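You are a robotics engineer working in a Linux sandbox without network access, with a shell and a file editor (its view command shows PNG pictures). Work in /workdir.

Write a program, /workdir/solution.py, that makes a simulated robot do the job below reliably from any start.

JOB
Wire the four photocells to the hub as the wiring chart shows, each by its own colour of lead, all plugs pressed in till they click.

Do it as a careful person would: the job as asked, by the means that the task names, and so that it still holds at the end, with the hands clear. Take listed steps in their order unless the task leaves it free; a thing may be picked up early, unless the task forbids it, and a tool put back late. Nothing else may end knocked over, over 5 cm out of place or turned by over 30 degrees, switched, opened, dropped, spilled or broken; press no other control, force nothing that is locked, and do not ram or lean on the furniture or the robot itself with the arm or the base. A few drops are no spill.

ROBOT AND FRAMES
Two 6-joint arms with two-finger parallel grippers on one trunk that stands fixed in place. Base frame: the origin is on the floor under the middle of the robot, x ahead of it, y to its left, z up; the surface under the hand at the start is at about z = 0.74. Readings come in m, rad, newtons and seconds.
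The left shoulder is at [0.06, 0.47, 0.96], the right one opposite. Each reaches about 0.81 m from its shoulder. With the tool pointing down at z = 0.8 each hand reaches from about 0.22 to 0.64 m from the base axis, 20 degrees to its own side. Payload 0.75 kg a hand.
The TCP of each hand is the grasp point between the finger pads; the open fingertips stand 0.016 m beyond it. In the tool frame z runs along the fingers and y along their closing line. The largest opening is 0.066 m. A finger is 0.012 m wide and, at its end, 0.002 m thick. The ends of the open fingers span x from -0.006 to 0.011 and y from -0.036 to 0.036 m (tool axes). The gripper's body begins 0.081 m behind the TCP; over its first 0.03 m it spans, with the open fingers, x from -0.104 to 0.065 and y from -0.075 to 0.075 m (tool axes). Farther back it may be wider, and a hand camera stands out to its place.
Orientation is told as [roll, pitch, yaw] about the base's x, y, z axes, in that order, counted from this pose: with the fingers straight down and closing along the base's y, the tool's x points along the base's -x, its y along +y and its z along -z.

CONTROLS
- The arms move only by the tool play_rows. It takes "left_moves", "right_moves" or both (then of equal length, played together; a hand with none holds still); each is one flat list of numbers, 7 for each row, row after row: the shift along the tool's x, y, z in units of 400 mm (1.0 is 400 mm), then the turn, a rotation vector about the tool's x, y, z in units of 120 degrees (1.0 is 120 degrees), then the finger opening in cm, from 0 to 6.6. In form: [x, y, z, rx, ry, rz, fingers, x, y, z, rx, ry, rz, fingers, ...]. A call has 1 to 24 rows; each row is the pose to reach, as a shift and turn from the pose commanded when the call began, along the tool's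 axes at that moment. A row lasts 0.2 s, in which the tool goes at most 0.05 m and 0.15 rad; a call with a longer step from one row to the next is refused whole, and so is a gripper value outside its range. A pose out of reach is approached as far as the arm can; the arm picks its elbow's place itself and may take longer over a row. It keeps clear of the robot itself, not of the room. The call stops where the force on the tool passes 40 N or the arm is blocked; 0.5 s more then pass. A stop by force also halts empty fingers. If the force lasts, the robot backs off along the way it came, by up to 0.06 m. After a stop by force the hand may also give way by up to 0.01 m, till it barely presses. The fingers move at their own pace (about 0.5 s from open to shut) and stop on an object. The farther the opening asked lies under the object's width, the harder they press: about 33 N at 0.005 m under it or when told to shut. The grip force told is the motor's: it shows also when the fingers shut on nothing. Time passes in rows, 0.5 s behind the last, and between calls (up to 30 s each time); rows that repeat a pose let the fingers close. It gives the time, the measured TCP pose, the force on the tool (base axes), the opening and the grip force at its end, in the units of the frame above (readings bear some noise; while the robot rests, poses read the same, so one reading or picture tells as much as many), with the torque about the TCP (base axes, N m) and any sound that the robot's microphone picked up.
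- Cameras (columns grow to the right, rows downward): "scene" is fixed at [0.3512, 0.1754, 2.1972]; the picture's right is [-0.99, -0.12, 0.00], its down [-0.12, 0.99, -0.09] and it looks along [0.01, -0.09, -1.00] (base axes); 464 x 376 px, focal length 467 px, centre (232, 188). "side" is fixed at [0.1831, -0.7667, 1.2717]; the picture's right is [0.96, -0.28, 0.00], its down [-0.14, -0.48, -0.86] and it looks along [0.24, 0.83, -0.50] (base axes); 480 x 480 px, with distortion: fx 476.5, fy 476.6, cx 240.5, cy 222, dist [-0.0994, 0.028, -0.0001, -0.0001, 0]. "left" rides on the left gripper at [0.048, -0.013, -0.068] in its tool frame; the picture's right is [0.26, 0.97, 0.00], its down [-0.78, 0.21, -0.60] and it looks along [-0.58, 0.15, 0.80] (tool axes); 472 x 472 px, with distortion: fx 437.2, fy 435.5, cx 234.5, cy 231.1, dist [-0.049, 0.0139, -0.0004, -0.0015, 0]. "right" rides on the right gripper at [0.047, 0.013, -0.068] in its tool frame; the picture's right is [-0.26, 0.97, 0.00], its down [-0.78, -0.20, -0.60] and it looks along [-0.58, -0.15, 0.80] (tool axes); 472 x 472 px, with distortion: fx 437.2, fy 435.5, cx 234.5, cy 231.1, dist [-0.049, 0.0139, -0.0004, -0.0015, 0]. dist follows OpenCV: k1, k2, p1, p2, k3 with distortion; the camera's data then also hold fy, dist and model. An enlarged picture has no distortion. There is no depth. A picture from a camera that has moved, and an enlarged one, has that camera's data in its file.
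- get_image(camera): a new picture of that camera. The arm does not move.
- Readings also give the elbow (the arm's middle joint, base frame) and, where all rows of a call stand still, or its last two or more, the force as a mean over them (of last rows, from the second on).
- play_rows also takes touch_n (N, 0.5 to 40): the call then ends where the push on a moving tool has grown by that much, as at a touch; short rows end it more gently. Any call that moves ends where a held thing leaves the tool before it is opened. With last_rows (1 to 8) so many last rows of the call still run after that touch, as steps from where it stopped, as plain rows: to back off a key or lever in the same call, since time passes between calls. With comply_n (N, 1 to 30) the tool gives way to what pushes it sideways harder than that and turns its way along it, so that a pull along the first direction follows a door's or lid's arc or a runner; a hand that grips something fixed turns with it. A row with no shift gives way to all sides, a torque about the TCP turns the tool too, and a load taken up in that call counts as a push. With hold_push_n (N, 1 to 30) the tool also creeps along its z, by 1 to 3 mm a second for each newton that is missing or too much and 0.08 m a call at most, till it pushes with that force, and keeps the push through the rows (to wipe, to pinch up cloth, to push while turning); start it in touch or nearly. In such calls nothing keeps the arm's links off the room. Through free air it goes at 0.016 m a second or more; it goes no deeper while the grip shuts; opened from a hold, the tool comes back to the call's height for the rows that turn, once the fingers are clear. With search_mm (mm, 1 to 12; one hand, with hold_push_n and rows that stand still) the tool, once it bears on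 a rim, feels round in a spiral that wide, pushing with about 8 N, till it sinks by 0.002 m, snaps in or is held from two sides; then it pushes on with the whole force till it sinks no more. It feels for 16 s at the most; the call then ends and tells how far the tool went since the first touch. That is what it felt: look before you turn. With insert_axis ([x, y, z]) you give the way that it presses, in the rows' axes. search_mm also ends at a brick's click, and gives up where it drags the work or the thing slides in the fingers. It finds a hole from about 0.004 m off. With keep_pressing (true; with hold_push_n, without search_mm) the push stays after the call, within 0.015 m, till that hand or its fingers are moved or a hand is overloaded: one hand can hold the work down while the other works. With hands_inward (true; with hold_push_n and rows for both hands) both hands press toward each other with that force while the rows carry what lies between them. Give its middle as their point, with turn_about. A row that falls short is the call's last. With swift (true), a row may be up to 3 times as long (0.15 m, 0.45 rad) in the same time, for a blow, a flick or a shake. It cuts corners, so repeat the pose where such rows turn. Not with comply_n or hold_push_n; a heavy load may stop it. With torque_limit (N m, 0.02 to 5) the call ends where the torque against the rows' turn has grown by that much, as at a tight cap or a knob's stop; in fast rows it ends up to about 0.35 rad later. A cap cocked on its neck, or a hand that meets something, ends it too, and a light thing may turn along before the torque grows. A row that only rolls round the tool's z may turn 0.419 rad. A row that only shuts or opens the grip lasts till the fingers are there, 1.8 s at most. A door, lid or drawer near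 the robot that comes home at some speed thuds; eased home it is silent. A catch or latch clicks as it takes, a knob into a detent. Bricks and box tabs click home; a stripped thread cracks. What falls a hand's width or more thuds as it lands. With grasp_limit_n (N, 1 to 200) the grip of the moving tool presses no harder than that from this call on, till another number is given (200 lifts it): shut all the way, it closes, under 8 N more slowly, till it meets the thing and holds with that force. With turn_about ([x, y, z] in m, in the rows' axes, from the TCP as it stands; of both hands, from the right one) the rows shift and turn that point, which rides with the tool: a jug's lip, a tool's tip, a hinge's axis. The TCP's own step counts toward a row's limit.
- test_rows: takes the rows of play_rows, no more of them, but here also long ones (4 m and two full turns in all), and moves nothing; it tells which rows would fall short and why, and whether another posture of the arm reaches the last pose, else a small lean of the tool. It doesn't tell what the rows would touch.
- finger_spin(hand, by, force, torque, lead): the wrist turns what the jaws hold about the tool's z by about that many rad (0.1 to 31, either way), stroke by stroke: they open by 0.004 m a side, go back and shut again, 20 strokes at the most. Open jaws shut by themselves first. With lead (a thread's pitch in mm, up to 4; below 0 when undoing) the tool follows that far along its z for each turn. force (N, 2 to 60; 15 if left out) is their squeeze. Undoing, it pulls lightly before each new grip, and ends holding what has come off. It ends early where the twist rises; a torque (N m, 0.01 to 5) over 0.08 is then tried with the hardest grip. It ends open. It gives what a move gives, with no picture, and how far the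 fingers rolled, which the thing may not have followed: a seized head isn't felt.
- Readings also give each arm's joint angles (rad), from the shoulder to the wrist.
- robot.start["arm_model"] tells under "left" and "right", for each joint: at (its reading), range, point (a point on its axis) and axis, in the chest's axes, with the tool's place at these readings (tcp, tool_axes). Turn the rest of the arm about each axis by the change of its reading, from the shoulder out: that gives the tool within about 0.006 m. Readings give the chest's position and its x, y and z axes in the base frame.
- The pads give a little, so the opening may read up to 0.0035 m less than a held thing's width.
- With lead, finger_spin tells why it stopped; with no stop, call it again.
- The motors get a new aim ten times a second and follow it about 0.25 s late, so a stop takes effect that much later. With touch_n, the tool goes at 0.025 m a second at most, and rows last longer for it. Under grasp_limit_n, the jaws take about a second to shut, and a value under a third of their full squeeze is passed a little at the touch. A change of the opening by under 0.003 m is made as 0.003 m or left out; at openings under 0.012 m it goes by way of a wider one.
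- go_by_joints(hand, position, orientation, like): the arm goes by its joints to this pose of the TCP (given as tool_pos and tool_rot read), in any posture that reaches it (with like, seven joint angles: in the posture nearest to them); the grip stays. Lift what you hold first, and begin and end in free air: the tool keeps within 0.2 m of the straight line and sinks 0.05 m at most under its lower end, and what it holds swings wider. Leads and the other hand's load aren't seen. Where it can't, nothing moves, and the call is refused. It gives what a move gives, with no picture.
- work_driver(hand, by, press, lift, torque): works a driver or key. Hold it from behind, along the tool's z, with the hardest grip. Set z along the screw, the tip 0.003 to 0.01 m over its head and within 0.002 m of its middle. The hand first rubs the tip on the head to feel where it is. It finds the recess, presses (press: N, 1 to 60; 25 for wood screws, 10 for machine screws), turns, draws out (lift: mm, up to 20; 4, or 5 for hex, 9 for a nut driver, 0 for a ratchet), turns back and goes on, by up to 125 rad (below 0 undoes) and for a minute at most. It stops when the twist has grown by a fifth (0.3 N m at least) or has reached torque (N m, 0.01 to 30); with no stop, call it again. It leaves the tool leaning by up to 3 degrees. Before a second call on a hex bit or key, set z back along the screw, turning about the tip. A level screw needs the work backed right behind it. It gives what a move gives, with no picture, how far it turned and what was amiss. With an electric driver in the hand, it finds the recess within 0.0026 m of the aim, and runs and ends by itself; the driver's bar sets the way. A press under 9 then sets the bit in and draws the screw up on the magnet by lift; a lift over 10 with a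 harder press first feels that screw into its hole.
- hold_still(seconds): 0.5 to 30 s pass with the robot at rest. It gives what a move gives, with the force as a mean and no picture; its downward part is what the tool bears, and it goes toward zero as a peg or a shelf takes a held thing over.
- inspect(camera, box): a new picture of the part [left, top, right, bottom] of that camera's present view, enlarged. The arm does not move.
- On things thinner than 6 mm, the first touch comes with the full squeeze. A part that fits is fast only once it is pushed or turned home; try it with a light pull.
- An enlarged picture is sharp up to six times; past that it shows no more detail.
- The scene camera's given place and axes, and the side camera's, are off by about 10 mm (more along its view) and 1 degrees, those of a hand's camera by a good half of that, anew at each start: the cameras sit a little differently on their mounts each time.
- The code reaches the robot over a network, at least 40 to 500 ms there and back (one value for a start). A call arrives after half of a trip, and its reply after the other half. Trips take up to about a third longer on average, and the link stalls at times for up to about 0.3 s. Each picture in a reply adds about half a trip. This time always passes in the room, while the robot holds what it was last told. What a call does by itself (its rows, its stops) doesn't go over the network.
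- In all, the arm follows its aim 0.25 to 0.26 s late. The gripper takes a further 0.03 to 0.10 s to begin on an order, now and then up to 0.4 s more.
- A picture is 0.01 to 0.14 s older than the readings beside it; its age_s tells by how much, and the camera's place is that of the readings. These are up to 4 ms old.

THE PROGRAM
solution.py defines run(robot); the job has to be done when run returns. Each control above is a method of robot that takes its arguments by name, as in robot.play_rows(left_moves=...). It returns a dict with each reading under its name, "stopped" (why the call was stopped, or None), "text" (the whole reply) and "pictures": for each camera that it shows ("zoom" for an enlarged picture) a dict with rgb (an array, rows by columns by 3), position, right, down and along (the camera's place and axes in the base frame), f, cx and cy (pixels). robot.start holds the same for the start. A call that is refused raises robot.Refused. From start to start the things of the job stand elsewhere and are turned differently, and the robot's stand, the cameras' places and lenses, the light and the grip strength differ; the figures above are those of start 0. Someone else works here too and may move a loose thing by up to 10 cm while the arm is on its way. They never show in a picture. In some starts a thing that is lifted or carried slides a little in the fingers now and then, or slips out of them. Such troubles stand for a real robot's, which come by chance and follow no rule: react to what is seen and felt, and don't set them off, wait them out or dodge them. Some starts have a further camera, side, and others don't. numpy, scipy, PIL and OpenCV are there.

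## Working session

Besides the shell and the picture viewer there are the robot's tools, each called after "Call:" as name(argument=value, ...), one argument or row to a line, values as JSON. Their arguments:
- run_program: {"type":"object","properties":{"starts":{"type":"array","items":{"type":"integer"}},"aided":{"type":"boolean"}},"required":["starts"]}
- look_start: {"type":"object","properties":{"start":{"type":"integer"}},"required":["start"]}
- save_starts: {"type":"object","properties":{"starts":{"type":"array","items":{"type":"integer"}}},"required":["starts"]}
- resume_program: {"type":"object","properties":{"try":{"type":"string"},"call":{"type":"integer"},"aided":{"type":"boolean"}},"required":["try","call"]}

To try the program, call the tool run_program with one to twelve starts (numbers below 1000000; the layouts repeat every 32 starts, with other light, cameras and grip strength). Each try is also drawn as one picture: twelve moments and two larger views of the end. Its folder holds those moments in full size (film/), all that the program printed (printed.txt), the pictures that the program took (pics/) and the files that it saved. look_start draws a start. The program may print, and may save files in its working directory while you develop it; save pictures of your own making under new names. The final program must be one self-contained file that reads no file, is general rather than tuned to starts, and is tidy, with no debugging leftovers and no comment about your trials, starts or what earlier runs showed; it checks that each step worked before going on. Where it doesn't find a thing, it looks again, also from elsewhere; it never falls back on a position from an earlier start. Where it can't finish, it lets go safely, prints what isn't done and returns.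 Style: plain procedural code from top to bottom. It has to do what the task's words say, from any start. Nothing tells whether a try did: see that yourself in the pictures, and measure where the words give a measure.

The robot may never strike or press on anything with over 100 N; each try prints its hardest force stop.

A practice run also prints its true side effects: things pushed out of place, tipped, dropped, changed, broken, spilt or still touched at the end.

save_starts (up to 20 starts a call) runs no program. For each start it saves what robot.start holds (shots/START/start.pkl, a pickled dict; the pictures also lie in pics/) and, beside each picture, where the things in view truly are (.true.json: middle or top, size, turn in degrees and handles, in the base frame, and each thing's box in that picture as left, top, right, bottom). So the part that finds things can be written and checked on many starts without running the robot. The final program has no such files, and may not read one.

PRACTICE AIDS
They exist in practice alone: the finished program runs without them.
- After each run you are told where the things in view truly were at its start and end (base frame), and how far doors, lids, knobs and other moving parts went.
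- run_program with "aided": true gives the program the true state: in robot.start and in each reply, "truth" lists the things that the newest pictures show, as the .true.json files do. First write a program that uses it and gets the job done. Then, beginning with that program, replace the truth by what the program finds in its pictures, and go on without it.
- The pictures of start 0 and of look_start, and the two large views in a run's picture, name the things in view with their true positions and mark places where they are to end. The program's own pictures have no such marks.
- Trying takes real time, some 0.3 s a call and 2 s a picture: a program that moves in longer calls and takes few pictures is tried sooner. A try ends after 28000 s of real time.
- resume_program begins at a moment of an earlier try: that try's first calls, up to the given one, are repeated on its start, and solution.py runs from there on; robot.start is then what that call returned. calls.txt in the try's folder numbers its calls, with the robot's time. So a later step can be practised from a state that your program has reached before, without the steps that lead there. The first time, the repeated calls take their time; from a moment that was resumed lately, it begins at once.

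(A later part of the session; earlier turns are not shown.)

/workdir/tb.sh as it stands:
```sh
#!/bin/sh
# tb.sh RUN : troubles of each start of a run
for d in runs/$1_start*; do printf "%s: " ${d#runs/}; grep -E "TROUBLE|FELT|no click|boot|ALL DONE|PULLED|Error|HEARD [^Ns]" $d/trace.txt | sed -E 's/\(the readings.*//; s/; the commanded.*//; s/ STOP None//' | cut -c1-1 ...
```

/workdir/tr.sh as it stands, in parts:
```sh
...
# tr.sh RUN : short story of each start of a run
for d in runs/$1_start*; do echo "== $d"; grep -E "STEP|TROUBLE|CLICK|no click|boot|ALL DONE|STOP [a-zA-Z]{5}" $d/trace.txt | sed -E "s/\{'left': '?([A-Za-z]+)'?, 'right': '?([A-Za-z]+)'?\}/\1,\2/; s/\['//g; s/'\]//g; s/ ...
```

Call:
run_program(
  starts=[36,51,62,63,38,42,43,40,41,39],
)

```text
start 36: the program ran to its end; ended at 860 s after 580 calls; force stops 0; side effects: none; picture: runs/039_start36/film.png
truly, at the start (base frame, m): yellow lead middle [0.336, -0.387, 0.743]; yellow plug middle [0.213, -0.423, 0.746], turned -63.0 degrees; yellow plug middle [0.235, -0.466, 0.746], turned -63.0 degrees; green lead middle [0.354, 0.246, 0.743]; green plug middle [0.229, 0.271, 0.746], turned -90.0 degrees; green plug middle [0.228, 0.223, 0.746], turned -90.0 degrees; blue lead middle [0.45, 0.432, 0.743]; blue plug middle [0.328, 0.396, 0.746], turned -63.0 degrees; blue plug middle [0.35, 0.354, 0.746], turned -63.0 degrees; red lead middle [0.406, -0.221, 0.743]; red plug middle [0.278, -0.212, 0.746], turned -83.0 degrees; red plug middle [0.284, -0.26, 0.746], turned -83.0 degrees; wiring chart middle [0.575, 0.061, 0.873], turned -90.0 degrees
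truly, at the end (base frame, m): yellow lead middle [0.37, -0.02, 0.847]; yellow plug middle [0.412, 0.09, 0.838], turned -68.0 degrees; yellow plug middle [0.3, -0.077, 0.802], turned 171.0 degrees; green lead middle [0.362, -0.027, 0.881]; green plug middle [0.412, 0.016, 0.838], turned 139.0 degrees; green plug middle [0.3, 0.074, 0.802], turned -173.0 degrees; blue lead middle [0.365, -0.147, 0.87]; blue plug middle [0.301, -0.115, 0.801], turned -66.0 degrees; blue plug middle [0.412, -0.057, 0.838], turned -94.0 degrees; red lead middle [0.383, -0.024, 0.828]; red plug middle [0.3, -0.001, 0.801], turned -31.0 degrees; red plug middle [0.412, -0.131, 0.837], turned 89.0 degrees; long belt module middle [0.315, -0.835, 0.747], turned -91.0 degrees
truly, parts that move: door lever turns from 0 (shut) to 40 (open) degrees: -0 at the start, -0 to -0 on the way, -0 at the end
All four photocells are wired; each plug clicked home.

start 51: the program ran to its end; ended at 3014 s after 1750 calls; force stops 0; side effects: none; picture: runs/039_start51/film.png
truly, at the start (base frame, m): yellow lead middle [0.317, -0.3, 0.744]; yellow plug middle [0.19, -0.304, 0.746], turned -83.0 degrees; yellow plug middle [0.199, -0.346, 0.746], turned -78.0 degrees; green lead middle [0.306, 0.278, 0.743]; green plug middle [0.214, 0.247, 0.746], turned -95.0 degrees; green plug middle [0.21, 0.199, 0.746], turned -95.0 degrees; blue lead middle [0.35, 0.531, 0.743]; blue plug middle [0.222, 0.526, 0.746], turned -77.0 degrees; blue plug middle [0.232, 0.48, 0.746], turned -77.0 degrees; red lead middle [0.392, -0.254, 0.744]; red plug middle [0.298, -0.166, 0.746], turned -122.0 degrees; red plug middle [0.275, -0.208, 0.746], turned -121.0 degrees; wiring chart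 middle [0.597, 0.048, 0.873], turned -87.0 degrees
truly, at the end (base frame, m): yellow lead middle [0.387, 0.057, 0.848]; yellow plug middle [0.412, 0.19, 0.839], turned -125.0 degrees; yellow plug middle [0.3, 0.023, 0.801], turned 169.0 degrees; green lead middle [0.392, -0.023, 0.822]; green plug middle [0.3, -0.091, 0.747], turned 54.0 degrees; green plug middle [0.412, 0.117, 0.837], turned -33.0 degrees; blue lead middle [0.364, -0.029, 0.827]; blue plug middle [0.412, 0.043, 0.837], turned 68.0 degrees; blue plug middle [0.3, -0.015, 0.802], turned -168.0 degrees; red lead middle [0.391, 0.079, 0.843]; red plug middle [0.3, 0.099, 0.802], turned -44.0 degrees; red plug middle [0.412, -0.03, 0.837], turned 102.0 degrees; short belt module middle [0.225, -0.72, 0.747], turned -91.0 degrees; long belt module middle [0.315, -0.735, 0.747], turned -91.0 degrees; short belt module middle [0.315, -0.835, 0.747], turned -93.0 degrees; long belt module middle [0.225, -0.835, 0.747], turned -93.0 degrees
The green lead is put down again: the hanging green plug is out of sight.
The green lead is put down again: the hanging green plug is out of sight.
The green lead is put down again: the hanging green plug is out of sight.
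The green lead is put down again: no end to the work on the green lead.
Not done: the green lead from WIDE to port 1.

start 62: the program ran to its end; ended at 1118 s after 682 calls; force stops 0; side effects: none; picture: runs/039_start62/film.png
truly, at the start (base frame, m): yellow lead middle [0.393, -0.207, 0.745]; yellow plug middle [0.275, -0.257, 0.746], turned -57.0 degrees; yellow plug middle [0.303, -0.297, 0.746], turned -58.0 degrees; green lead middle [0.539, 0.35, 0.743]; green plug middle [0.412, 0.33, 0.746], turned -70.0 degrees; green plug middle [0.428, 0.285, 0.746], turned -70.0 degrees; blue lead middle [0.408, 0.496, 0.743]; blue plug middle [0.28, 0.494, 0.746], turned -78.0 degrees; blue plug middle [0.29, 0.447, 0.746], turned -78.0 degrees; red lead middle [0.405, -0.207, 0.745]; red plug middle [0.312, -0.109, 0.746], turned -129.0 degrees; red plug middle [0.291, -0.165, 0.747], turned -129.0 degrees
truly, at the end (base frame, m): yellow lead middle [0.497, 0.07, 0.867]; yellow plug middle [0.512, 0.191, 0.838], turned -146.0 degrees; yellow plug middle [0.401, 0.023, 0.802], turned -44.0 degrees; green lead middle [0.467, 0.199, 0.854]; green plug middle [0.4, 0.175, 0.802], turned 94.0 degrees; green plug middle [0.512, 0.117, 0.837], turned -99.0 degrees; blue lead middle [0.443, -0.029, 0.821]; blue plug middle [0.4, -0.015, 0.801], turned -140.0 degrees; blue plug middle [0.512, 0.043, 0.837], turned -73.0 degrees; red lead middle [0.431, 0.06, 0.838]; red plug middle [0.401, 0.099, 0.802], turned 77.0 degrees; red plug middle [0.512, -0.031, 0.838], turned 146.0 degrees; short belt module middle [0.325, -0.72, 0.747], turned -91.0 degrees; long belt module middle [0.235, -0.735, 0.747], turned -88.0 degrees; long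 belt module middle [0.415, -0.735, 0.747], turned -91.0 degrees; long belt module middle [0.325, -0.835, 0.747], turned -93.0 degrees
All four photocells are wired; each plug clicked home.

start 63: the program ran to its end; ended at 1031 s after 639 calls; force stops 0; side effects: none; picture: runs/039_start63/film.png
truly, at the start (base frame, m): yellow lead middle [0.435, -0.306, 0.745]; yellow plug middle [0.315, -0.354, 0.747], turned -62.0 degrees; yellow plug middle [0.342, -0.395, 0.746], turned -55.0 degrees; green lead middle [0.455, 0.265, 0.743]; green plug middle [0.33, 0.237, 0.746], turned -67.0 degrees; green plug middle [0.348, 0.193, 0.746], turned -67.0 degrees; blue lead middle [0.51, 0.37, 0.743]; blue plug middle [0.387, 0.408, 0.746], turned -96.0 degrees; blue plug middle [0.382, 0.36, 0.746], turned -96.0 degrees; red lead middle [0.379, -0.287, 0.744]; red plug middle [0.269, -0.228, 0.746], turned -113.0 degrees; red plug middle [0.251, -0.269, 0.746], turned -109.0 degrees; wiring chart middle [0.632, -0.051, 0.873], turned -90.0 degrees
truly, at the end (base frame, m): yellow lead middle [0.42, -0.046, 0.875]; yellow plug middle [0.462, 0.091, 0.837], turned -66.0 degrees; yellow plug middle [0.35, -0.077, 0.802], turned -150.0 degrees; green lead middle [0.368, -0.006, 0.832]; green plug middle [0.462, 0.017, 0.837], turned 78.0 degrees; green plug middle [0.35, 0.075, 0.801], turned 122.0 degrees; blue lead middle [0.401, -0.136, 0.832]; blue plug middle [0.351, -0.115, 0.802], turned -123.0 degrees; blue plug middle [0.462, -0.057, 0.837], turned -92.0 degrees; red lead middle [0.464, -0.031, 0.845]; red plug middle [0.462, -0.131, 0.837], turned -16.0 degrees; red plug middle [0.35, -0.001, 0.801], turned 106.0 degrees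; long belt module middle [0.365, -0.835, 0.747], turned -91.0 degrees
All four photocells are wired; each plug clicked home.

start 38: the program ran to its end; ended at 1133 s after 734 calls; force stops 0; side effects: none; picture: runs/039_start38/film.png
truly, at the start (base frame, m): yellow lead middle [0.372, -0.266, 0.743]; yellow plug middle [0.254, -0.317, 0.746], turned -56.0 degrees; yellow plug middle [0.281, -0.356, 0.746], turned -56.0 degrees; green lead middle [0.425, 0.288, 0.745]; green plug middle [0.294, 0.274, 0.746], turned -75.0 degrees; green plug middle [0.318, 0.224, 0.746], turned -75.0 degrees; blue lead middle [0.41, 0.321, 0.744]; blue plug middle [0.312, 0.406, 0.746], turned -121.0 degrees; blue plug middle [0.294, 0.366, 0.746], turned -123.0 degrees; red lead middle [0.396, -0.109, 0.761]; red plug middle [0.278, -0.14, 0.746], turned -67.0 degrees; red plug middle [0.297, -0.184, 0.746], turned -67.0 degrees
truly, at the end (base frame, m): yellow lead middle [0.402, 0.06, 0.893]; yellow plug middle [0.4, -0.027, 0.801], turned 165.0 degrees; yellow plug middle [0.512, 0.141, 0.838], turned 66.0 degrees; green lead middle [0.416, 0.051, 0.835]; green plug middle [0.512, 0.067, 0.838], turned 56.0 degrees; green plug middle [0.4, 0.125, 0.801], turned 134.0 degrees; blue lead middle [0.422, -0.003, 0.852]; blue plug middle [0.512, -0.007, 0.837], turned 69.0 degrees; blue plug middle [0.4, -0.065, 0.802], turned -129.0 degrees; red lead middle [0.503, 0.032, 0.847]; red plug middle [0.401, 0.05, 0.802], turned -124.0 degrees; red plug middle [0.512, -0.081, 0.838], turned -24.0 degrees; short belt module middle [0.325, -0.77, 0.747], turned -91.0 degrees; long belt module middle [0.235, -0.785, 0.747], turned -88.0 degrees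; long belt module middle [0.415, -0.785, 0.747], turned -91.0 degrees; short belt module middle [0.235, -0.885, 0.747], turned -88.0 degrees
All four photocells are wired; each plug clicked home.

start 42: the program ran to its end; ended at 902 s after 543 calls; force stops 0; side effects: none; picture: runs/039_start42/film.png
truly, at the start (base frame, m): yellow lead middle [0.556, -0.361, 0.744]; yellow plug middle [0.436, -0.369, 0.746], turned -69.0 degrees; yellow plug middle [0.435, -0.418, 0.746], turned -74.0 degrees; green lead middle [0.515, 0.228, 0.743]; green plug middle [0.387, 0.22, 0.746], turned -76.0 degrees; green plug middle [0.399, 0.174, 0.746], turned -76.0 degrees; blue lead middle [0.521, 0.34, 0.743]; blue plug middle [0.393, 0.353, 0.746], turned -85.0 degrees; blue plug middle [0.398, 0.305, 0.746], turned -85.0 degrees; red lead middle [0.53, -0.304, 0.744]; red plug middle [0.41, -0.255, 0.746], turned -106.0 degrees; red plug middle [0.406, -0.304, 0.746], turned -101.0 degrees
truly, at the end (base frame, m): yellow lead middle [0.537, -0.092, 0.876]; yellow plug middle [0.45, -0.127, 0.801], turned -142.0 degrees; yellow plug middle [0.562, 0.04, 0.838], turned 66.0 degrees; green lead middle [0.469, -0.008, 0.843]; green plug middle [0.562, -0.033, 0.838], turned 71.0 degrees; green plug middle [0.45, 0.026, 0.802], turned 124.0 degrees; blue lead middle [0.506, -0.181, 0.828]; blue plug middle [0.45, -0.165, 0.801], turned -86.0 degrees; blue plug middle [0.562, -0.107, 0.837], turned -84.0 degrees; red lead middle [0.557, -0.101, 0.847]; red plug middle [0.562, -0.181, 0.838], turned -32.0 degrees; red plug middle [0.45, -0.052, 0.802], turned 49.0 degrees; long belt module middle [0.285, -0.885, 0.747], turned -88.0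 degrees; short belt module middle [0.375, -0.87, 0.747], turned -91.0 degrees
All four photocells are wired; each plug clicked home.

start 43: the program ran to its end; ended at 868 s after 531 calls; force stops 0; side effects: none; picture: runs/039_start43/film.png
truly, at the start (base frame, m): yellow lead middle [0.401, -0.28, 0.744]; yellow plug middle [0.277, -0.324, 0.746], turned -60.0 degrees; yellow plug middle [0.308, -0.36, 0.746], turned -63.0 degrees; green lead middle [0.449, 0.364, 0.743]; green plug middle [0.324, 0.336, 0.746], turned -67.0 degrees; green plug middle [0.343, 0.292, 0.746], turned -67.0 degrees; blue lead middle [0.451, 0.473, 0.743]; blue plug middle [0.324, 0.478, 0.746], turned -82.0 degrees; blue plug middle [0.33, 0.431, 0.746], turned -82.0 degrees; red lead middle [0.398, -0.221, 0.745]; red plug middle [0.294, -0.163, 0.746], turned -103.0 degrees; red plug middle [0.27, -0.19, 0.746], turned -109.0 degrees; wiring chart middle [0.65, 0.128, 0.873], turned -96.0 degrees
truly, at the end (base frame, m): yellow lead middle [0.355, 0.083, 0.898]; yellow plug middle [0.35, -0.027, 0.802], turned 50.0 degrees; yellow plug middle [0.462, 0.141, 0.837], turned 65.0 degrees; green lead middle [0.368, 0.044, 0.835]; green plug middle [0.462, 0.067, 0.837], turned 75.0 degrees; green plug middle [0.35, 0.125, 0.802], turned 135.0 degrees; blue lead middle [0.406, -0.087, 0.83]; blue plug middle [0.35, -0.065, 0.802], turned -108.0 degrees; blue plug middle [0.462, -0.007, 0.838], turned -80.0 degrees; red lead middle [0.444, 0.019, 0.854]; red plug middle [0.351, 0.049, 0.802], turned 106.0 degrees; red plug middle [0.462, -0.081, 0.838], turned -22.0 degrees; short belt module middle [0.275, -0.77, 0.747], turned -91.0 degrees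; long belt module middle [0.185, -0.785, 0.747], turned -88.0 degrees; long belt module middle [0.365, -0.785, 0.747], turned -91.0 degrees; long belt module middle [0.275, -0.885, 0.747], turned -93.0 degrees
All four photocells are wired; each plug clicked home.

start 40: the program ran to its end; ended at 802 s after 529 calls; force stops 0; side effects: none; picture: runs/039_start40/film.png
truly, at the start (base frame, m): yellow lead middle [0.333, -0.386, 0.743]; yellow plug middle [0.217, -0.342, 0.746], turned -102.0 degrees; yellow plug middle [0.203, -0.385, 0.746], turned -99.0 degrees; green lead middle [0.454, 0.213, 0.743]; green plug middle [0.326, 0.217, 0.746], turned -81.0 degrees; green plug middle [0.333, 0.17, 0.746], turned -81.0 degrees; blue lead middle [0.499, 0.364, 0.743]; blue plug middle [0.371, 0.361, 0.746], turned -78.0 degrees; blue plug middle [0.381, 0.314, 0.746], turned -78.0 degrees; red lead middle [0.35, -0.285, 0.743]; red plug middle [0.223, -0.241, 0.746], turned -107.0 degrees; red plug middle [0.231, -0.286, 0.746], turned -100.0 degrees; wiring chart middle [0.662, -0.061, 0.873], turned -93.0 degrees
truly, at the end (base frame, m): yellow lead middle [0.449, -0.04, 0.876]; yellow plug middle [0.462, 0.091, 0.837], turned -155.0 degrees; yellow plug middle [0.35, -0.077, 0.801], turned -165.0 degrees; green lead middle [0.364, -0.004, 0.846]; green plug middle [0.462, 0.017, 0.837], turned 81.0 degrees; green plug middle [0.35, 0.075, 0.802], turned 114.0 degrees; blue lead middle [0.4, -0.131, 0.824]; blue plug middle [0.351, -0.115, 0.802], turned -125.0 degrees; blue plug middle [0.462, -0.057, 0.837], turned -74.0 degrees; red lead middle [0.46, -0.025, 0.864]; red plug middle [0.462, -0.131, 0.838], turned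 -26.0 degrees; red plug middle [0.351, 0.0, 0.803], turned 130.0 degrees; long belt module middle [0.365, -0.835, 0.747], turned -91.0 degrees
All four photocells are wired; each plug clicked home.

start 41: the program ran to its end; ended at 891 s after 573 calls; force stops 0; side effects: none; picture: runs/039_start41/film.png
truly, at the start (base frame, m): yellow lead middle [0.434, -0.446, 0.743]; yellow plug middle [0.332, -0.369, 0.746], turned -116.0 degrees; yellow plug middle [0.311, -0.413, 0.746], turned -116.0 degrees; green lead middle [0.491, 0.339, 0.743]; green plug middle [0.363, 0.332, 0.746], turned -76.0 degrees; green plug middle [0.375, 0.285, 0.746], turned -76.0 degrees; blue lead middle [0.369, 0.353, 0.743]; blue plug middle [0.273, 0.365, 0.746], turned -125.0 degrees; blue plug middle [0.246, 0.325, 0.746], turned -125.0 degrees; red lead middle [0.433, -0.188, 0.743]; red plug middle [0.315, -0.241, 0.746], turned -52.0 degrees; red plug middle [0.345, -0.279, 0.746], turned -52.0 degrees; wiring chart middle [0.658, -0.029, 0.873], turned -93.0 degrees
truly, at the end (base frame, m): yellow lead middle [0.349, 0.089, 0.855]; yellow plug middle [0.35, -0.026, 0.802], turned 49.0 degrees; yellow plug middle [0.462, 0.141, 0.839], turned 83.0 degrees; green lead middle [0.37, 0.045, 0.831]; green plug middle [0.462, 0.067, 0.838], turned 70.0 degrees; green plug middle [0.35, 0.125, 0.801], turned 136.0 degrees; blue lead middle [0.433, -0.083, 0.874]; blue plug middle [0.462, -0.007, 0.837], turned -107.0 degrees; blue plug middle [0.35, -0.065, 0.801], turned 57.0 degrees; red lead middle [0.416, 0.039, 0.869]; red plug middle [0.35, 0.049, 0.802], turned 123.0 degrees; red plug middle [0.462, -0.08, 0.838], turned 83.0 degrees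; short belt module middle [0.275, -0.77, 0.747], turned -91.0 degrees; long belt module middle [0.185, -0.785, 0.747], turned -88.0 degrees; long belt module middle [0.365, -0.785, 0.747], turned -91.0 degrees; long belt module middle [0.275, -0.885, 0.747], turned -93.0 degrees
All four photocells are wired; each plug clicked home.

start 39: the program ran to its end; ended at 1024 s after 553 calls; force stops 0; side effects: none; picture: runs/039_start39/film.png
truly, at the start (base frame, m): yellow lead middle [0.395, -0.539, 0.743]; yellow plug middle [0.302, -0.451, 0.746], turned -122.0 degrees; yellow plug middle [0.276, -0.492, 0.746], turned -122.0 degrees; green lead middle [0.396, 0.105, 0.745]; green plug middle [0.286, 0.074, 0.746], turned -81.0 degrees; green plug middle [0.294, 0.026, 0.746], turned -81.0 degrees; blue lead middle [0.478, 0.223, 0.743]; blue plug middle [0.368, 0.289, 0.746], turned -110.0 degrees; blue plug middle [0.352, 0.244, 0.746], turned -110.0 degrees; red lead middle [0.436, -0.264, 0.743]; red plug middle [0.307, -0.291, 0.746], turned -53.0 degrees; red plug middle [0.336, -0.329, 0.746], turned -53.0 degrees; wiring chart middle [0.712, -0.163, 0.873], turned -91.0 degrees
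truly, at the end (base frame, m): yellow lead middle [0.501, -0.087, 0.88]; yellow plug middle [0.512, 0.041, 0.838], turned -160.0 degrees; yellow plug middle [0.401, -0.127, 0.801], turned -130.0 degrees; green lead middle [0.44, -0.048, 0.872]; green plug middle [0.512, -0.033, 0.838], turned -173.0 degrees; green plug middle [0.399, 0.025, 0.802], turned 14.0 degrees; blue lead middle [0.456, -0.179, 0.827]; blue plug middle [0.512, -0.107, 0.837], turned 45.0 degrees; blue plug middle [0.4, -0.165, 0.803], turned 173.0 degrees; red lead middle [0.509, -0.091, 0.839]; red plug middle [0.512, -0.181, 0.837], turned -13.0 degrees; red plug middle [0.4, -0.051, 0.801], turned 23.0 degrees; short belt module middle [0.325, -0.87, 0.747], turned -91.0 degrees; long belt module middle [0.235, -0.885, 0.747], turned -88.0 degrees; long belt module middle [0.415, -0.885, 0.747], turned -91.0 degrees
All four photocells are wired; each plug clicked home.
```

```bash
cd /workdir; ./tb.sh 039 | cut -c1-1500; ls -la runs/039_*/log.pkl | awk '{print $5/1e6}' | tr '\n' ' '
```

```text
039_start36: 611 FELT right [0.3014 0.0606 0.9755] [0.3055 0.0665 1.06  ] [0.4, 1.1, -2.1]|621 FELT right [0.302  0.1608 0.9996] [0.2988 0.1608 1.0795] [1.2, 0.6, -0.3]|860 ALL DONE|
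039_start38: 466 no click [ 0.2003 -0.3694 -8.533 ]|794 no click [ 1.7073  0.4068 -7.9159]|1024 TROUBLE the hanging yellow plug is out of sight|1132 ALL DONE|
039_start39: 1023 ALL DONE|
039_start40: 802 ALL DONE|
039_start41: 168 no click [ 0.213  -0.0651 -3.209 ]|891 ALL DONE|
039_start42: 902 ALL DONE|
039_start43: 867 ALL DONE|
039_start51: 921 TROUBLE stopped in row 1 (left hand): the held thing left the tool|939 HEARD thud, thud|953 TROUBLE the right hand has lost the lead|1097 TROUBLE the hanging green plug is out of sight|1155 TROUBLE the hanging green plug is out of sight|1300 TROUBLE the hanging green plug is out of sight|1350 TROUBLE the hanging green plug is out of sight|1396 TROUBLE the hanging green plug is out of sight|1443 TROUBLE the hanging green plug is out of sight|1532 TROUBLE the hanging green plug is out of sight|1579 TROUBLE the hanging green plug is out of sight|1630 TROUBLE the hanging green plug is out of sight|1679 TROUBLE the hanging green plug is out of sight|1780 TROUBLE the left hand misses the hanging green lead|1953 TROUBLE no green plug hangs in view|2172 HEARD pop|2321 HEARD thud|2403 HEARD pop|2628 HEARD pop|2848 HEARD pop|
039_start62: 772 TROUBLE no yellow plug hangs in view|843 TROUBLE no yellow plug hangs in view|1024 TROUBLE the yellow lead is no longer where it was|1118 ALL DONE|
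039_start63: 683 TROUBLE the right hand holds the cord instead of the plug|743 TROUBLE no yellow plug hangs in view|939 TROUBLE the yellow lead is no longer where it was|1030 ALL DONE|
7.19297 9.00286 7.52648 8.24718 8.91426 6.51386 8.07561 22.6657 9.62919 7.8867 
```

```bash
cd /workdir && grep -E "STEP|TROUBLE|CLICK|pick [lr]|drop|lay|offer|hanging|hold|new heading" runs/039_start51/trace.txt | sed -n '/STEP green/,$p' | sed -E "s/\{'left': '?([A-Za-z]+)'?, 'right': '?([A-Za-z]+)'?\}/\1,\2/" | cut -c1-130 | head -75
```

```text
740 STEP green ['left'] None,None ['WIDE', 'port 1']
740 pick left cord [0.3171 0.3069 0.7425] [0.5657 0.8246 0.    ] 0.2
750 pick left cord [0.3144 0.3058 0.7425] [0.5709 0.821  0.    ] 0.121
765 STEP green ['left'] cord,None ['WIDE', 'port 1']
795 hanging [0.3123 0.0016 0.9541] [ 0.4794 -0.317  -0.8183] 0.85110843 0.927
798 hanging [0.323  0.0124 0.9538] [ 0.5156 -0.1734 -0.8391] 0.7579534 0.861
799 hanging [0.321  0.0142 0.9551] [ 0.5398 -0.0955 -0.8363] 0.772228 0.891
804 hanging [0.3175 0.0157 0.9561] [ 0.5908  0.0056 -0.8068] 0.69681674 0.88
806 hanging [0.3173 0.0157 0.9564] [ 0.5895  0.0095 -0.8077] 0.7231184 0.918
810 hanging [0.3178 0.0157 0.9567] [ 0.5916  0.0117 -0.8061] 0.6939936 0.851
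813 hanging [0.3179 0.0157 0.9569] [ 0.5911  0.0111 -0.8065] 0.67415255 0.882
813 drop cord [-0.0169  0.0072  0.3214]
825 STEP green ['left'] cord,neck ['WIDE', 'port 1']
837 STEP green ['left'] None,neck ['WIDE', 'port 1']
858 hanging [0.2978 0.0078 0.9853] [-0.1989  0.2205 -0.9549] 0.78633314 0.992
860 hanging [0.2967 0.0086 0.9853] [-0.1761  0.2294 -0.9573] 0.76808 0.993
864 hanging [0.2916 0.0108 0.9853] [-0.1798  0.2193 -0.9589] 0.8585795 0.98
866 hanging [0.2917 0.0106 0.9854] [-0.1805  0.2221 -0.9582] 0.87269664 0.984
869 hanging [0.2904 0.0108 0.9855] [-0.2441  0.2479 -0.9375] 0.7947298 0.84
871 hanging [0.2896 0.0111 0.9857] [-0.2755  0.2594 -0.9256] 0.7661385 0.853
871 drop cord [ 0.0077 -0.0394  0.2783]
874 STEP green ['left'] plug,cord ['WIDE', 'port 1']
887 STEP green ['left'] plug,None ['WIDE', 'port 1']
900 hanging [ 0.3117 -0.0227  1.0376] [-0.0963 -0.5378 -0.8376] 0.7190251 1.0
902 hanging [ 0.3087 -0.0237  1.0372] [-0.124  -0.5437 -0.8301] 0.7157272 1.0
906 hanging [ 0.3029 -0.0259  1.0362] [-0.1486 -0.5452 -0.825 ] 0.8418535 0.992
909 hanging [ 0.3033 -0.0256  1.0362] [-0.1471 -0.5429 -0.8268] 0.8213297 0.985
912 hanging [ 0.3031 -0.0259  1.0362] [-0.1322 -0.5453 -0.8277] 0.8023396 0.972
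914 hanging [ 0.3031 -0.0256  1.0365] [-0.1294 -0.5439 -0.8291] 0.82051593 0.995
914 drop plug [-0.0044  0.0567  0.3047]
921 TROUBLE stopped in row 1 (left hand): the held thing left the tool; the commanded pose is now the measured one
939 STEP green ['left'] None,None ['WIDE', 'port 1']
939 pick right cord [ 0.3221 -0.1488  0.7425] [-0.3469 -0.9379 -0.    ] 0.873
946 pick right cord [ 0.2854 -0.1057  0.7425] [-0.3127 -0.9498 -0.    ] 0.41
953 TROUBLE the right hand has lost the lead
973 STEP green ['left'] None,None ['WIDE', 'port 1']
973 pick right cord [ 0.3601 -0.1409  0.7425] [-0.3792  0.9253 -0.    ] 0.871
980 pick right cord [ 0.3315 -0.1263  0.7425] [-0.3431  0.9393 -0.    ] 0.801
997 STEP green ['left'] None,cord ['WIDE', 'port 1']
1030 hanging [ 0.3077 -0.0343  0.9594] [ 0.0461 -0.7138 -0.6988] 0.8106068 0.952
1032 hanging [ 0.3077 -0.0275  0.9587] [ 0.0042 -0.6797 -0.7334] 0.77989674 0.963
1034 hanging [ 0.3075 -0.0261  0.9588] [-0.0344 -0.6664 -0.7448] 0.7902417 0.958
1038 new heading 20.0 1
1042 hanging [ 0.3035 -0.0237  0.9609] [ 0.0929 -0.6775 -0.7296] 0.8858542 0.962
1044 hanging [ 0.304  -0.0234  0.9608] [ 0.1035 -0.667  -0.7378] 0.8871441 0.963
1048 hanging [ 0.3036 -0.023   0.9608] [ 0.1016 -0.6639 -0.7409] 0.8674888 0.974
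1050 hanging [ 0.3037 -0.0231  0.9613] [ 0.1    -0.6654 -0.7397] 0.8778141 0.991
1050 drop cord [-0.0042 -0.0033  0.3225]
1056 STEP green ['left'] plug,cord ['WIDE', 'port 1']
1069 STEP green ['left'] plug,None ['WIDE', 'port 1']
1082 hanging [0.288  0.0184 1.0272] [ 0.597  -0.6432  0.4794] 0.5591497 0.525
1084 hanging [ 0.3203 -0.0077  0.9704] [ 0.9265  0.2828 -0.2482] 0.541422 0.659
1086 hanging [0.3344 0.0494 1.0356] [0.9436 0.2162 0.2508] 0.54069006 0.55
1088 hanging [ 0.3244 -0.0064  0.97  ] [ 0.9259  0.2863 -0.2465] 0.5496091 0.68
1090 hanging [ 0.3225 -0.007   0.9702] [ 0.929   0.2822 -0.2393] 0.5627736 0.659
1097 TROUBLE the hanging green plug is out of sight
1109 STEP green ['left'] plug,None ['WIDE', 'port 1']
1122 hanging [0.2994 0.0161 1.0322] [-0.0764 -0.997   0.0104] 0.53079414 0.504
1124 hanging [0.2888 0.018  1.0297] [0.9058 0.3402 0.2524] 0.54006827 0.552
1126 hanging [0.2834 0.015  1.0287] [0.8859 0.4022 0.2311] 0.5623674 0.632
1128 hanging [0.2893 0.0253 1.028 ] [-0.4365 -0.8926  0.1131] 0.5322891 0.55
1130 hanging [0.2936 0.0283 1.0288] [-0.4278 -0.8966  0.1147] 0.54742587 0.548
1132 hanging [0.3439 0.0579 1.0411] [0.9503 0.1681 0.2622] 0.5403139 0.555
1134 hanging [0.3441 0.0578 1.0413] [0.9474 0.1822 0.263 ] 0.52462584 0.572
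1140 hanging [0.3782 0.0219 1.0476] [ 0.5491 -0.0407 -0.8348] 0.5046777 0.647
1143 hanging [0.3669 0.02   1.0544] [ 0.63   -0.0132 -0.7765] 0.48439997 0.663
1145 hanging [0.3528 0.0178 1.0539] [-0.1614 -0.1026 -0.9815] 0.49731022 0.617
1147 hanging [0.363  0.0193 1.0537] [ 0.5583 -0.0326 -0.829 ] 0.48487318 0.541
1151 hanging [0.3666 0.0199 1.0493] [ 0.5688 -0.0471 -0.8211] 0.45233813 0.538
1155 hanging [0.3727 0.0214 1.0398] [ 0.5701 -0.0531 -0.8198] 0.4549236 0.4
1155 TROUBLE the hanging green plug is out of sight
1170 lay [0.3    0.4    0.7463] [-1.  0.  0.]
1188 STEP green ['left'] None,None ['WIDE', 'port 1']
1188 pick left plug [0.4059 0.3841 0.7463] [-0.1736 -0.9848  0.    ] 1.9
1196 pick left plug [0.4045 0.3862 0.7463] [-0.1736 -0.9848  0.    ] 1.9
```

```bash
cd /workdir && cat at.py; S=0.55 python at.py 6 039_start51:735:752 039_start51:812:826 039_start51:870:875 039_start51:912:955 039_start51:1049:1057 039_start51:1081:1085 039_start51:1096:1100
```

```text
# at.py COLS RUN:t0:t1[:cam/tag substring] ... -> tmp/a.png of pictures taken in those time spans
import sys
exec(open('dev.py').read())
ims=[]
for a in sys.argv[2:]:
    run,t0,t1,*sel=a.split(':'); L=logs(run)
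    for i,e in enumerate(L):
        if float(t0)<=round(e['t'])<=float(t1) and (not sel or sel[0] in e['cam']+'/'+e['tag']):
            s=float(os.environ.get('S',0.6)); im=cv2.resize(np.clip(e['pic']['rgb']*float(os.environ.get('G',1.2)),0,255).astype('u1'),(int(472*s),int(472*s)),interpolation=cv2.INTER_AREA)
            cv2.putText(im,f"{run[9:]} #{i} {e['tag']} t{e['t']:.0f}",(4,im.shape[0]-6),0,.42,(255,0,255),1);ims.append(im)
mont(ims[:24],int(sys.argv[1]),'tmp/a.png')
```

View /workdir/tmp/a.png

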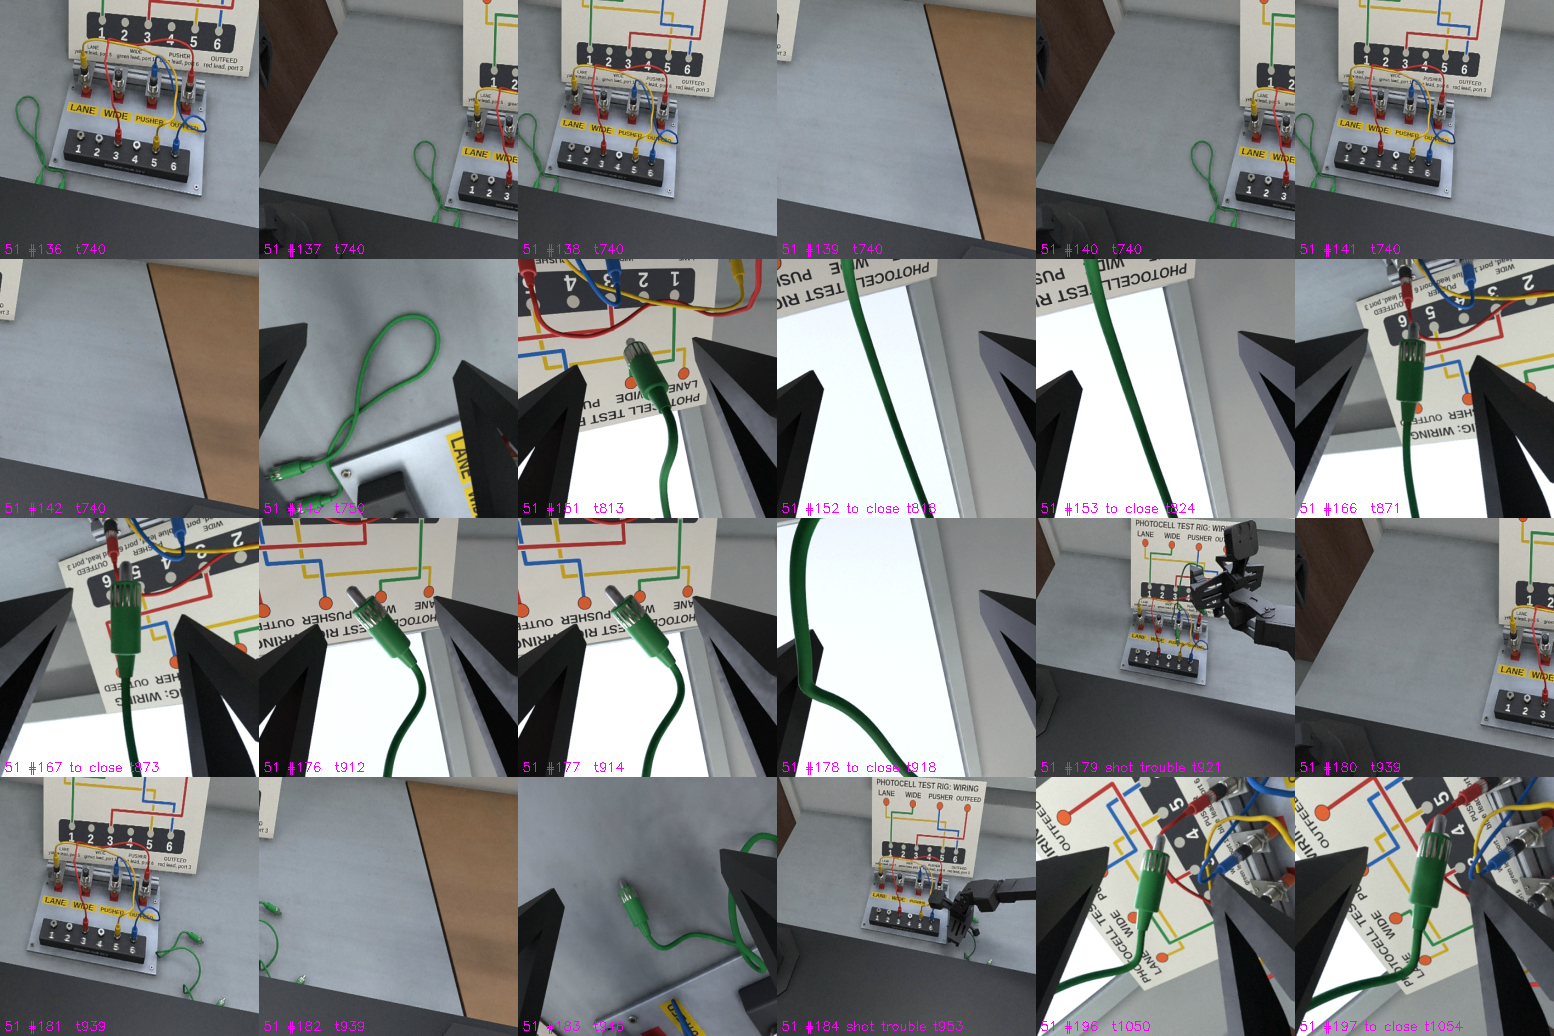

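```bash
cd /workdir; grep -E "STEP|TROUBLE|CLICK|pick [lr]|drop|lay|offer|hold|new heading|HEARD" runs/039_start51/trace.txt | awk '$1>1188' | sed -E "s/\{'left': '?([A-Za-z]+)'?, 'right': '?([A-Za-z]+)'?\}/\1,\2/; s/STEP green //; s/\['WIDE', 'port 1'\]/both/" | cut -c1-100 | paste -sd'|' | cut -c1-5200; S=0.55 python at.py 6 039_start51:1082:1082 039_start51:1090:1097 039_start51:1122:1122 039_start51:1140:1140 039_start51:1151:1155 039_start51:1188:1188:scene 039_start51:1196:1204 039_start51:1296:1300 039_start51:1346:1350 039_start51:1775:1781 039_start51:1950:1954
```

```text
1196 pick left plug [0.4045 0.3862 0.7463] [-0.1736 -0.9848  0.    ] 1.9|1207 ['left'] plug,None both|1243 drop plug [-0.0326 -0.0001  0.2977]|1249 ['left'] plug,neck both|1257 hold 0.003 0.598|1261 ['left'] None,neck both|1300 TROUBLE the hanging green plug is out of sight|1311 ['left'] None,cord both|1350 TROUBLE the hanging green plug is out of sight|1361 ['left'] None,cord both|1396 TROUBLE the hanging green plug is out of sight|1407 ['left'] None,cord both|1443 TROUBLE the hanging green plug is out of sight|1458 lay [ 0.3    -0.4     0.7463] [-1.  0.  0.]|1476 ['left'] None,None both|1476 pick right plug [ 0.3012 -0.4173  0.7463] [ 0.1736 -0.9848  0.    ] 1.3|1485 pick right plug [ 0.3008 -0.4145  0.7463] [ 0.1736 -0.9848  0.    ] 1.3|1496 ['left'] None,plug both|1532 TROUBLE the hanging green plug is out of sight|1548 ['left'] None,plug both|1579 TROUBLE the hanging green plug is out of sight|1596 ['left'] None,plug both|1630 TROUBLE the hanging green plug is out of sight|1647 ['left'] None,plug both|1679 TROUBLE the hanging green plug is out of sight|1700 lay [ 0.3    -0.4     0.7463] [-1.  0.  0.]|1718 ['left'] None,None both|1718 pick right plug [ 0.4645 -0.4439  0.7463] [ 0.5   -0.866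  0.   ] 1.3|1728 pick right plug [ 0.4601 -0.4373  0.7463] [ 0.5   -0.866  0.   ] 1.3|1739 ['left'] None,plug both|1774 drop plug [ 0.0349 -0.0056  0.295 ]|1780 TROUBLE the left hand misses the hanging green lead|1788 ['left'] None,plug both|1864 drop plug [ 0.0262 -0.0112  0.3212]|1870 ['left'] plug,plug both|1882 ['left'] plug,None both|1938 lay [0.3    0.4    0.7463] [-1.  0.  0.]|1953 TROUBLE no green plug hangs in view|1955 ['left'] None,None both|1955 pick left plug [0.3625 0.3747 0.7463] [-0.1736 -0.9848  0.    ] 2.7|1961 pick left plug [0.3602 0.3759 0.7463] [-0.342  -0.9397  0.    ] 2.7|1972 ['left'] plug,None both|2008 drop plug [-0.0282  0.0124  0.3138]|2013 ['left'] plug,neck both|2022 hold 0.007 0.599|2050 HEARD snap STOP None|2052 CLICK WIDE [0. 0.] 0|2062 ['left'] None,neck ['port 1']|2073 lay [ 0.3326 -0.1224  0.7463] [-1.  0.  0.]|2094 ['left'] None,None ['port 1']|2172 HEARD pop STOP None|2175 ['left'] plug,None both|2225 drop plug [-0.0059  0.0247  0.3348]|2241 ['left'] plug,neck both|2249 hold 0.007 0.599|2281 HEARD snap STOP None|2283 CLICK WIDE [0. 0.] 0|2294 ['left'] None,neck ['port 1']|2304 lay [ 0.3326 -0.1224  0.7463] [-1.  0.  0.]|2321 HEARD thud STOP None|2325 ['left'] None,None ['port 1']|2403 HEARD pop STOP None|2406 ['left'] plug,None both|2455 drop plug [-0.0071  0.0345  0.3245]|2470 ['left'] plug,neck both|2478 hold 0.006 0.54|2509 HEARD snap STOP None|2511 CLICK WIDE [0. 0.] 0|2521 ['left'] None,neck ['port 1']|2532 lay [ 0.3326 -0.1224  0.7463] [-1.  0.  0.]|2552 ['left'] None,None ['port 1']|2628 HEARD pop STOP None|2630 ['left'] plug,None both|2680 drop plug [0.0058 0.0348 0.3377]|2687 ['left'] plug,neck both|2696 hold 0.007 0.563|2728 HEARD snap STOP None|2730 CLICK WIDE [0. 0.] 0|2740 ['left'] None,neck ['port 1']|2751 lay [ 0.3326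 -0.1224  0.7463] [-1.  0.  0.]|2772 ['left'] None,None ['port 1']|2848 HEARD pop STOP None|2851 ['left'] plug,None both|2900 drop plug [0.0018 0.0343 0.3447]|2916 ['left'] plug,neck both|2925 hold 0.008 0.665|2958 HEARD snap STOP None|2960 CLICK WIDE [0. 0.] 0|2991 lay [ 0.2926 -0.1224  0.7463] [-1.  0.  0.]
```

View /workdir/tmp/a.png

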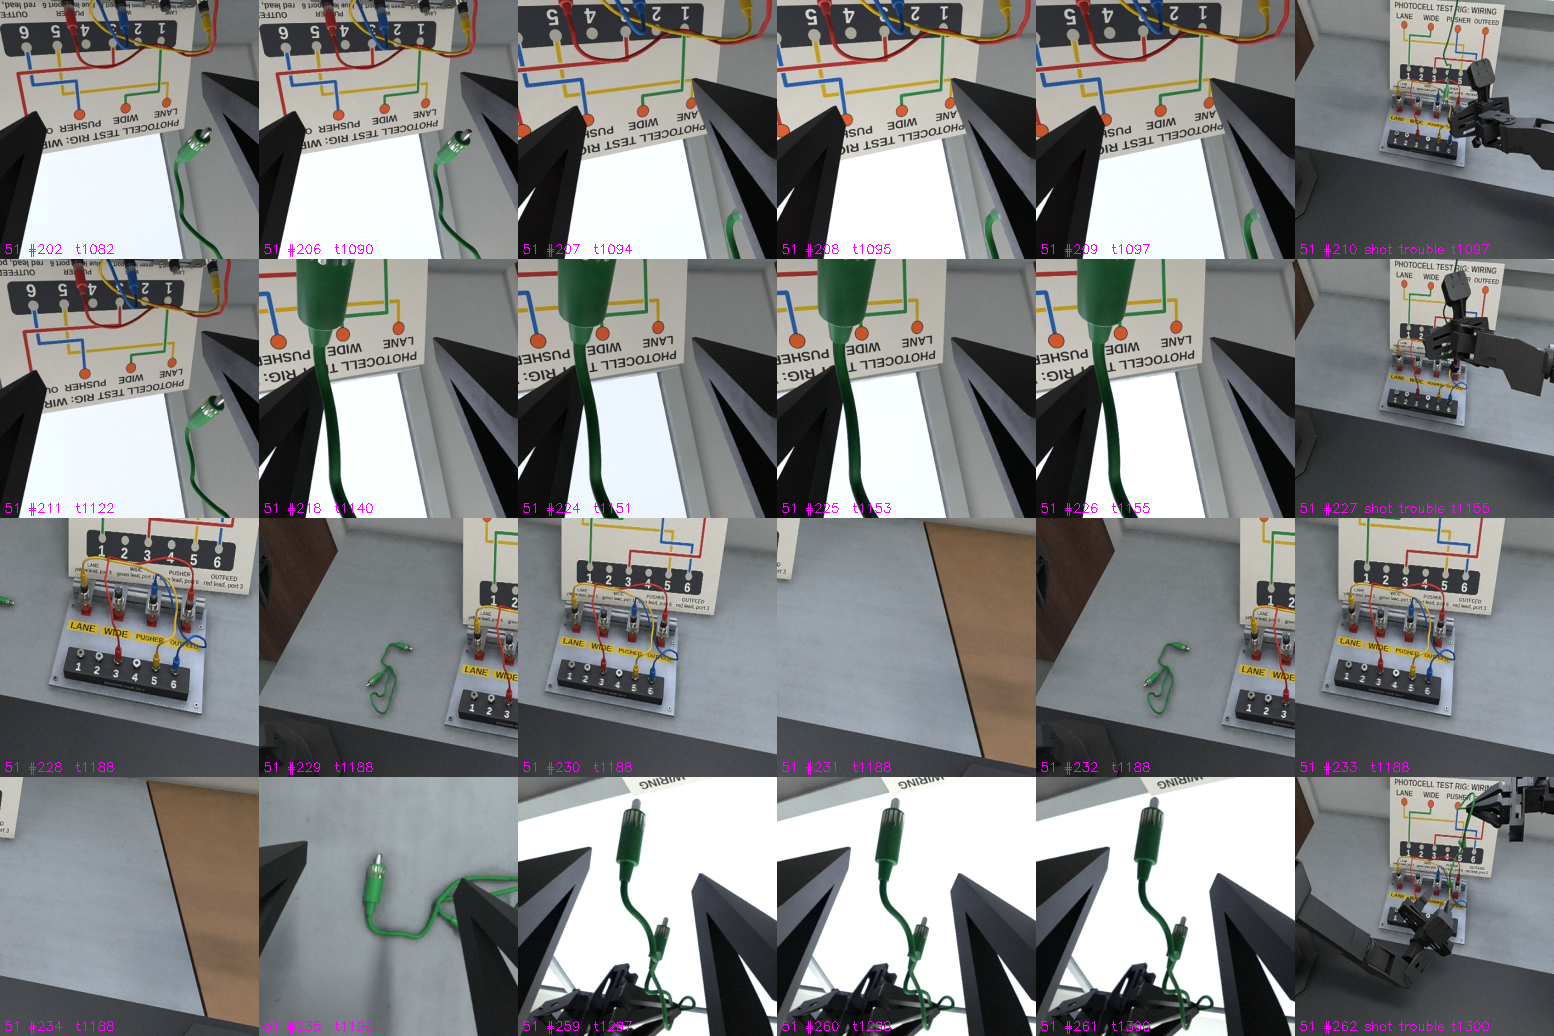

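```bash
cd /workdir
for s in 62 63 38; do echo == $s; grep -E "STEP|TROUBLE|CLICK|pick [lr]|drop|lay|hold|new heading" runs/039_start$s/trace.txt | sed -n '/STEP yellow/,$p' | sed -E "s/\{'left': '?([A-Za-z]+)'?, 'right': '?([A-Za-z]+)'?\}/\1,\2/; s/STEP yellow //; s/\['LANE', 'port 5'\]/both/; s/ +/ /g" | cut -c1-70 | paste -sd'|' | cut -c1-1700; done; S=0.55 python at.py 6 039_start62:690:725:right 039_start62:772:790:right 039_start62:843:865:right 039_start62:1010:1024:left 039_start62:1010:1024:right 039_start62:1024:1024:shot 039_start63:672:684:right 039_start63:743:760:right 039_start63:925:939:left 039_start63:925:939:right  039_start63:939:939:shot 039_start38:1012:1024
```

```text
== 62
671 ['left'] None,None both|671 pick right neck [ 0.3913 -0.1126 0.7425] [0.9807 0.1957 0. ] 2.0|687 pick right neck [ 0.4018 -0.1105 0.7425] [0.9653 0.2613 0. ] 2.0|702 ['left'] None,neck both|757 lay [ 0.3 -0.4 0.7463] [-1. 0. 0.]|772 TROUBLE no yellow plug hangs in view|773 ['left'] None,None both|773 pick right cord [ 0.3373 -0.407 0.7425] [-0.9969 0.0793 -0. ] 0.91|778 pick right neck [ 0.3503 -0.401 0.7425] [-0.9994 0.0355 -0. ] 2.0|787 ['left'] None,neck both|827 lay [ 0.3 -0.4 0.7463] [-1. 0. 0.]|843 TROUBLE no yellow plug hangs in view|844 ['left'] None,None both|844 pick right plug [ 0.3073 -0.4043 0.7463] [-0.9848 0.1736 0. ] 2.1|849 pick right cord [ 0.3986 -0.4154 0.7425] [-0.9769 0.2135 -0. ] 0.8|859 ['left'] None,cord both|891 drop cord [-0.0003 -0.0399 0.3335]|894 ['left'] plug,cord both|906 ['left'] plug,None both|929 drop plug [0.0015 0.0252 0.3647]|935 ['left'] plug,neck both|944 hold 0.008 0.828|969 CLICK LANE [0. 0.] 0|980 ['left', 'right'] None,neck ['port 5']|993 lay [0.3117 0.1181 0.7463] [0. 1. 0.]|1017 ['left', 'right'] None,None ['port 5']|1017 pick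 left plug [0.3316 0.1269 0.7463] [0.342 0.9397 0. ] 1.665|1024 TROUBLE the yellow lead is no longer where it was|1044 ['left', 'right'] None,None ['port 5']|1044 pick left plug [0.3316 0.1266 0.7463] [0.342 0.9397 0. ] 1.668|1054 pick left plug [0.3312 0.1288 0.7463] [0.342 0.9397 0. ] 1.704|1068 ['left', 'right'] plug,None ['port 5']|1068 hold 0.007 0.711|1097 CLICK port 5 [0. 0.] 0
== 63
667 ['left', 'right'] None,None both|667 pick right neck [ 0.3112 -0.3064 0.7425] [-0.515 -0.8572 -0. ] 2.0|677 pick right plug [ 0.3028 -0.3166 0.7463] [-0.5 -0.866 0. ] 1.9|683 TROUBLE the right hand holds the cord instead of the plug|685 ['left', 'right'] None,cord both|728 lay [ 0.3 -0.4 0.7463] [-1. 0. 0.]|743 TROUBLE no yellow plug hangs in view|745 ['left', 'right'] None,None both|745 pick right cord [ 0.4079 -0.3874 0.7425] [-0.9663 -0.2573 -0. ] 0.|750 pick right cord [ 0.4064 -0.3859 0.7425] [-0.9671 -0.2543 -0. ] 0.|762 ['left', 'right'] None,cord both|794 drop cord [-0.0094 -0.0335 0.3204]|798 ['left', 'right'] plug,cord both|811 ['left', 'right'] plug,None both|836 drop plug [0.0106 0.0111 0.3709]|841 ['left', 'right'] plug,neck both|850 hold 0.01 0.492|888 CLICK LANE [0. 0.] 0|900 ['left', 'right'] None,neck ['port 5']|910 lay [0.2245 0.015 0.7463] [-1. 0. 0.]|930 ['left', 'right'] None,None ['port 5']|930 pick left plug [0.2369 0.0226 0.7463] [-0.766 0.6428 0. ] 1.526|939 TROUBLE the yellow lead is no longer where it was|953 ['left', 'right'] None,None ['port 5']|953 pick left plug [0.2369 0.0228 0.7463] [-0.766 0.6428 0. ] 1.526|963 pick left plug [0.2378 0.024 0.7463] [-0.766 0.6428 0. ] 1.526|978 ['left', 'right'] plug,None ['port 5']|978 hold 0.011 0.279|1007 CLICK port 5 [0. 0.] 0
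== 38
900 ['left'] None,None both|900 pick right neck [ 0.3029 -0.2844 0.7425] [-0.8266 -0.5628 -0. ] 2.|911 pick right neck [ 0.3103 -0.2797 0.7425] [-0.831 -0.5562 -0. ] 2.0|921 ['left'] None,neck both|952 drop neck [-0.0114 -0.0398 0.3706]|956 ['left'] plug,neck both|956 hold 0.008 0.816|985 CLICK LANE [0. 0.] 0|996 ['left', 'right'] None,neck ['port 5']|1024 TROUBLE the hanging yellow plug is out of sight|1032 ['left', 'right'] None,neck ['port 5']|1073 drop neck [ 0.0104 -0.0141 0.0691]|1076 ['left', 'right'] plug,neck ['port 5']|1076 hold 0.004 0.618|1110 CLICK port 5 [0. 0.] 0
```

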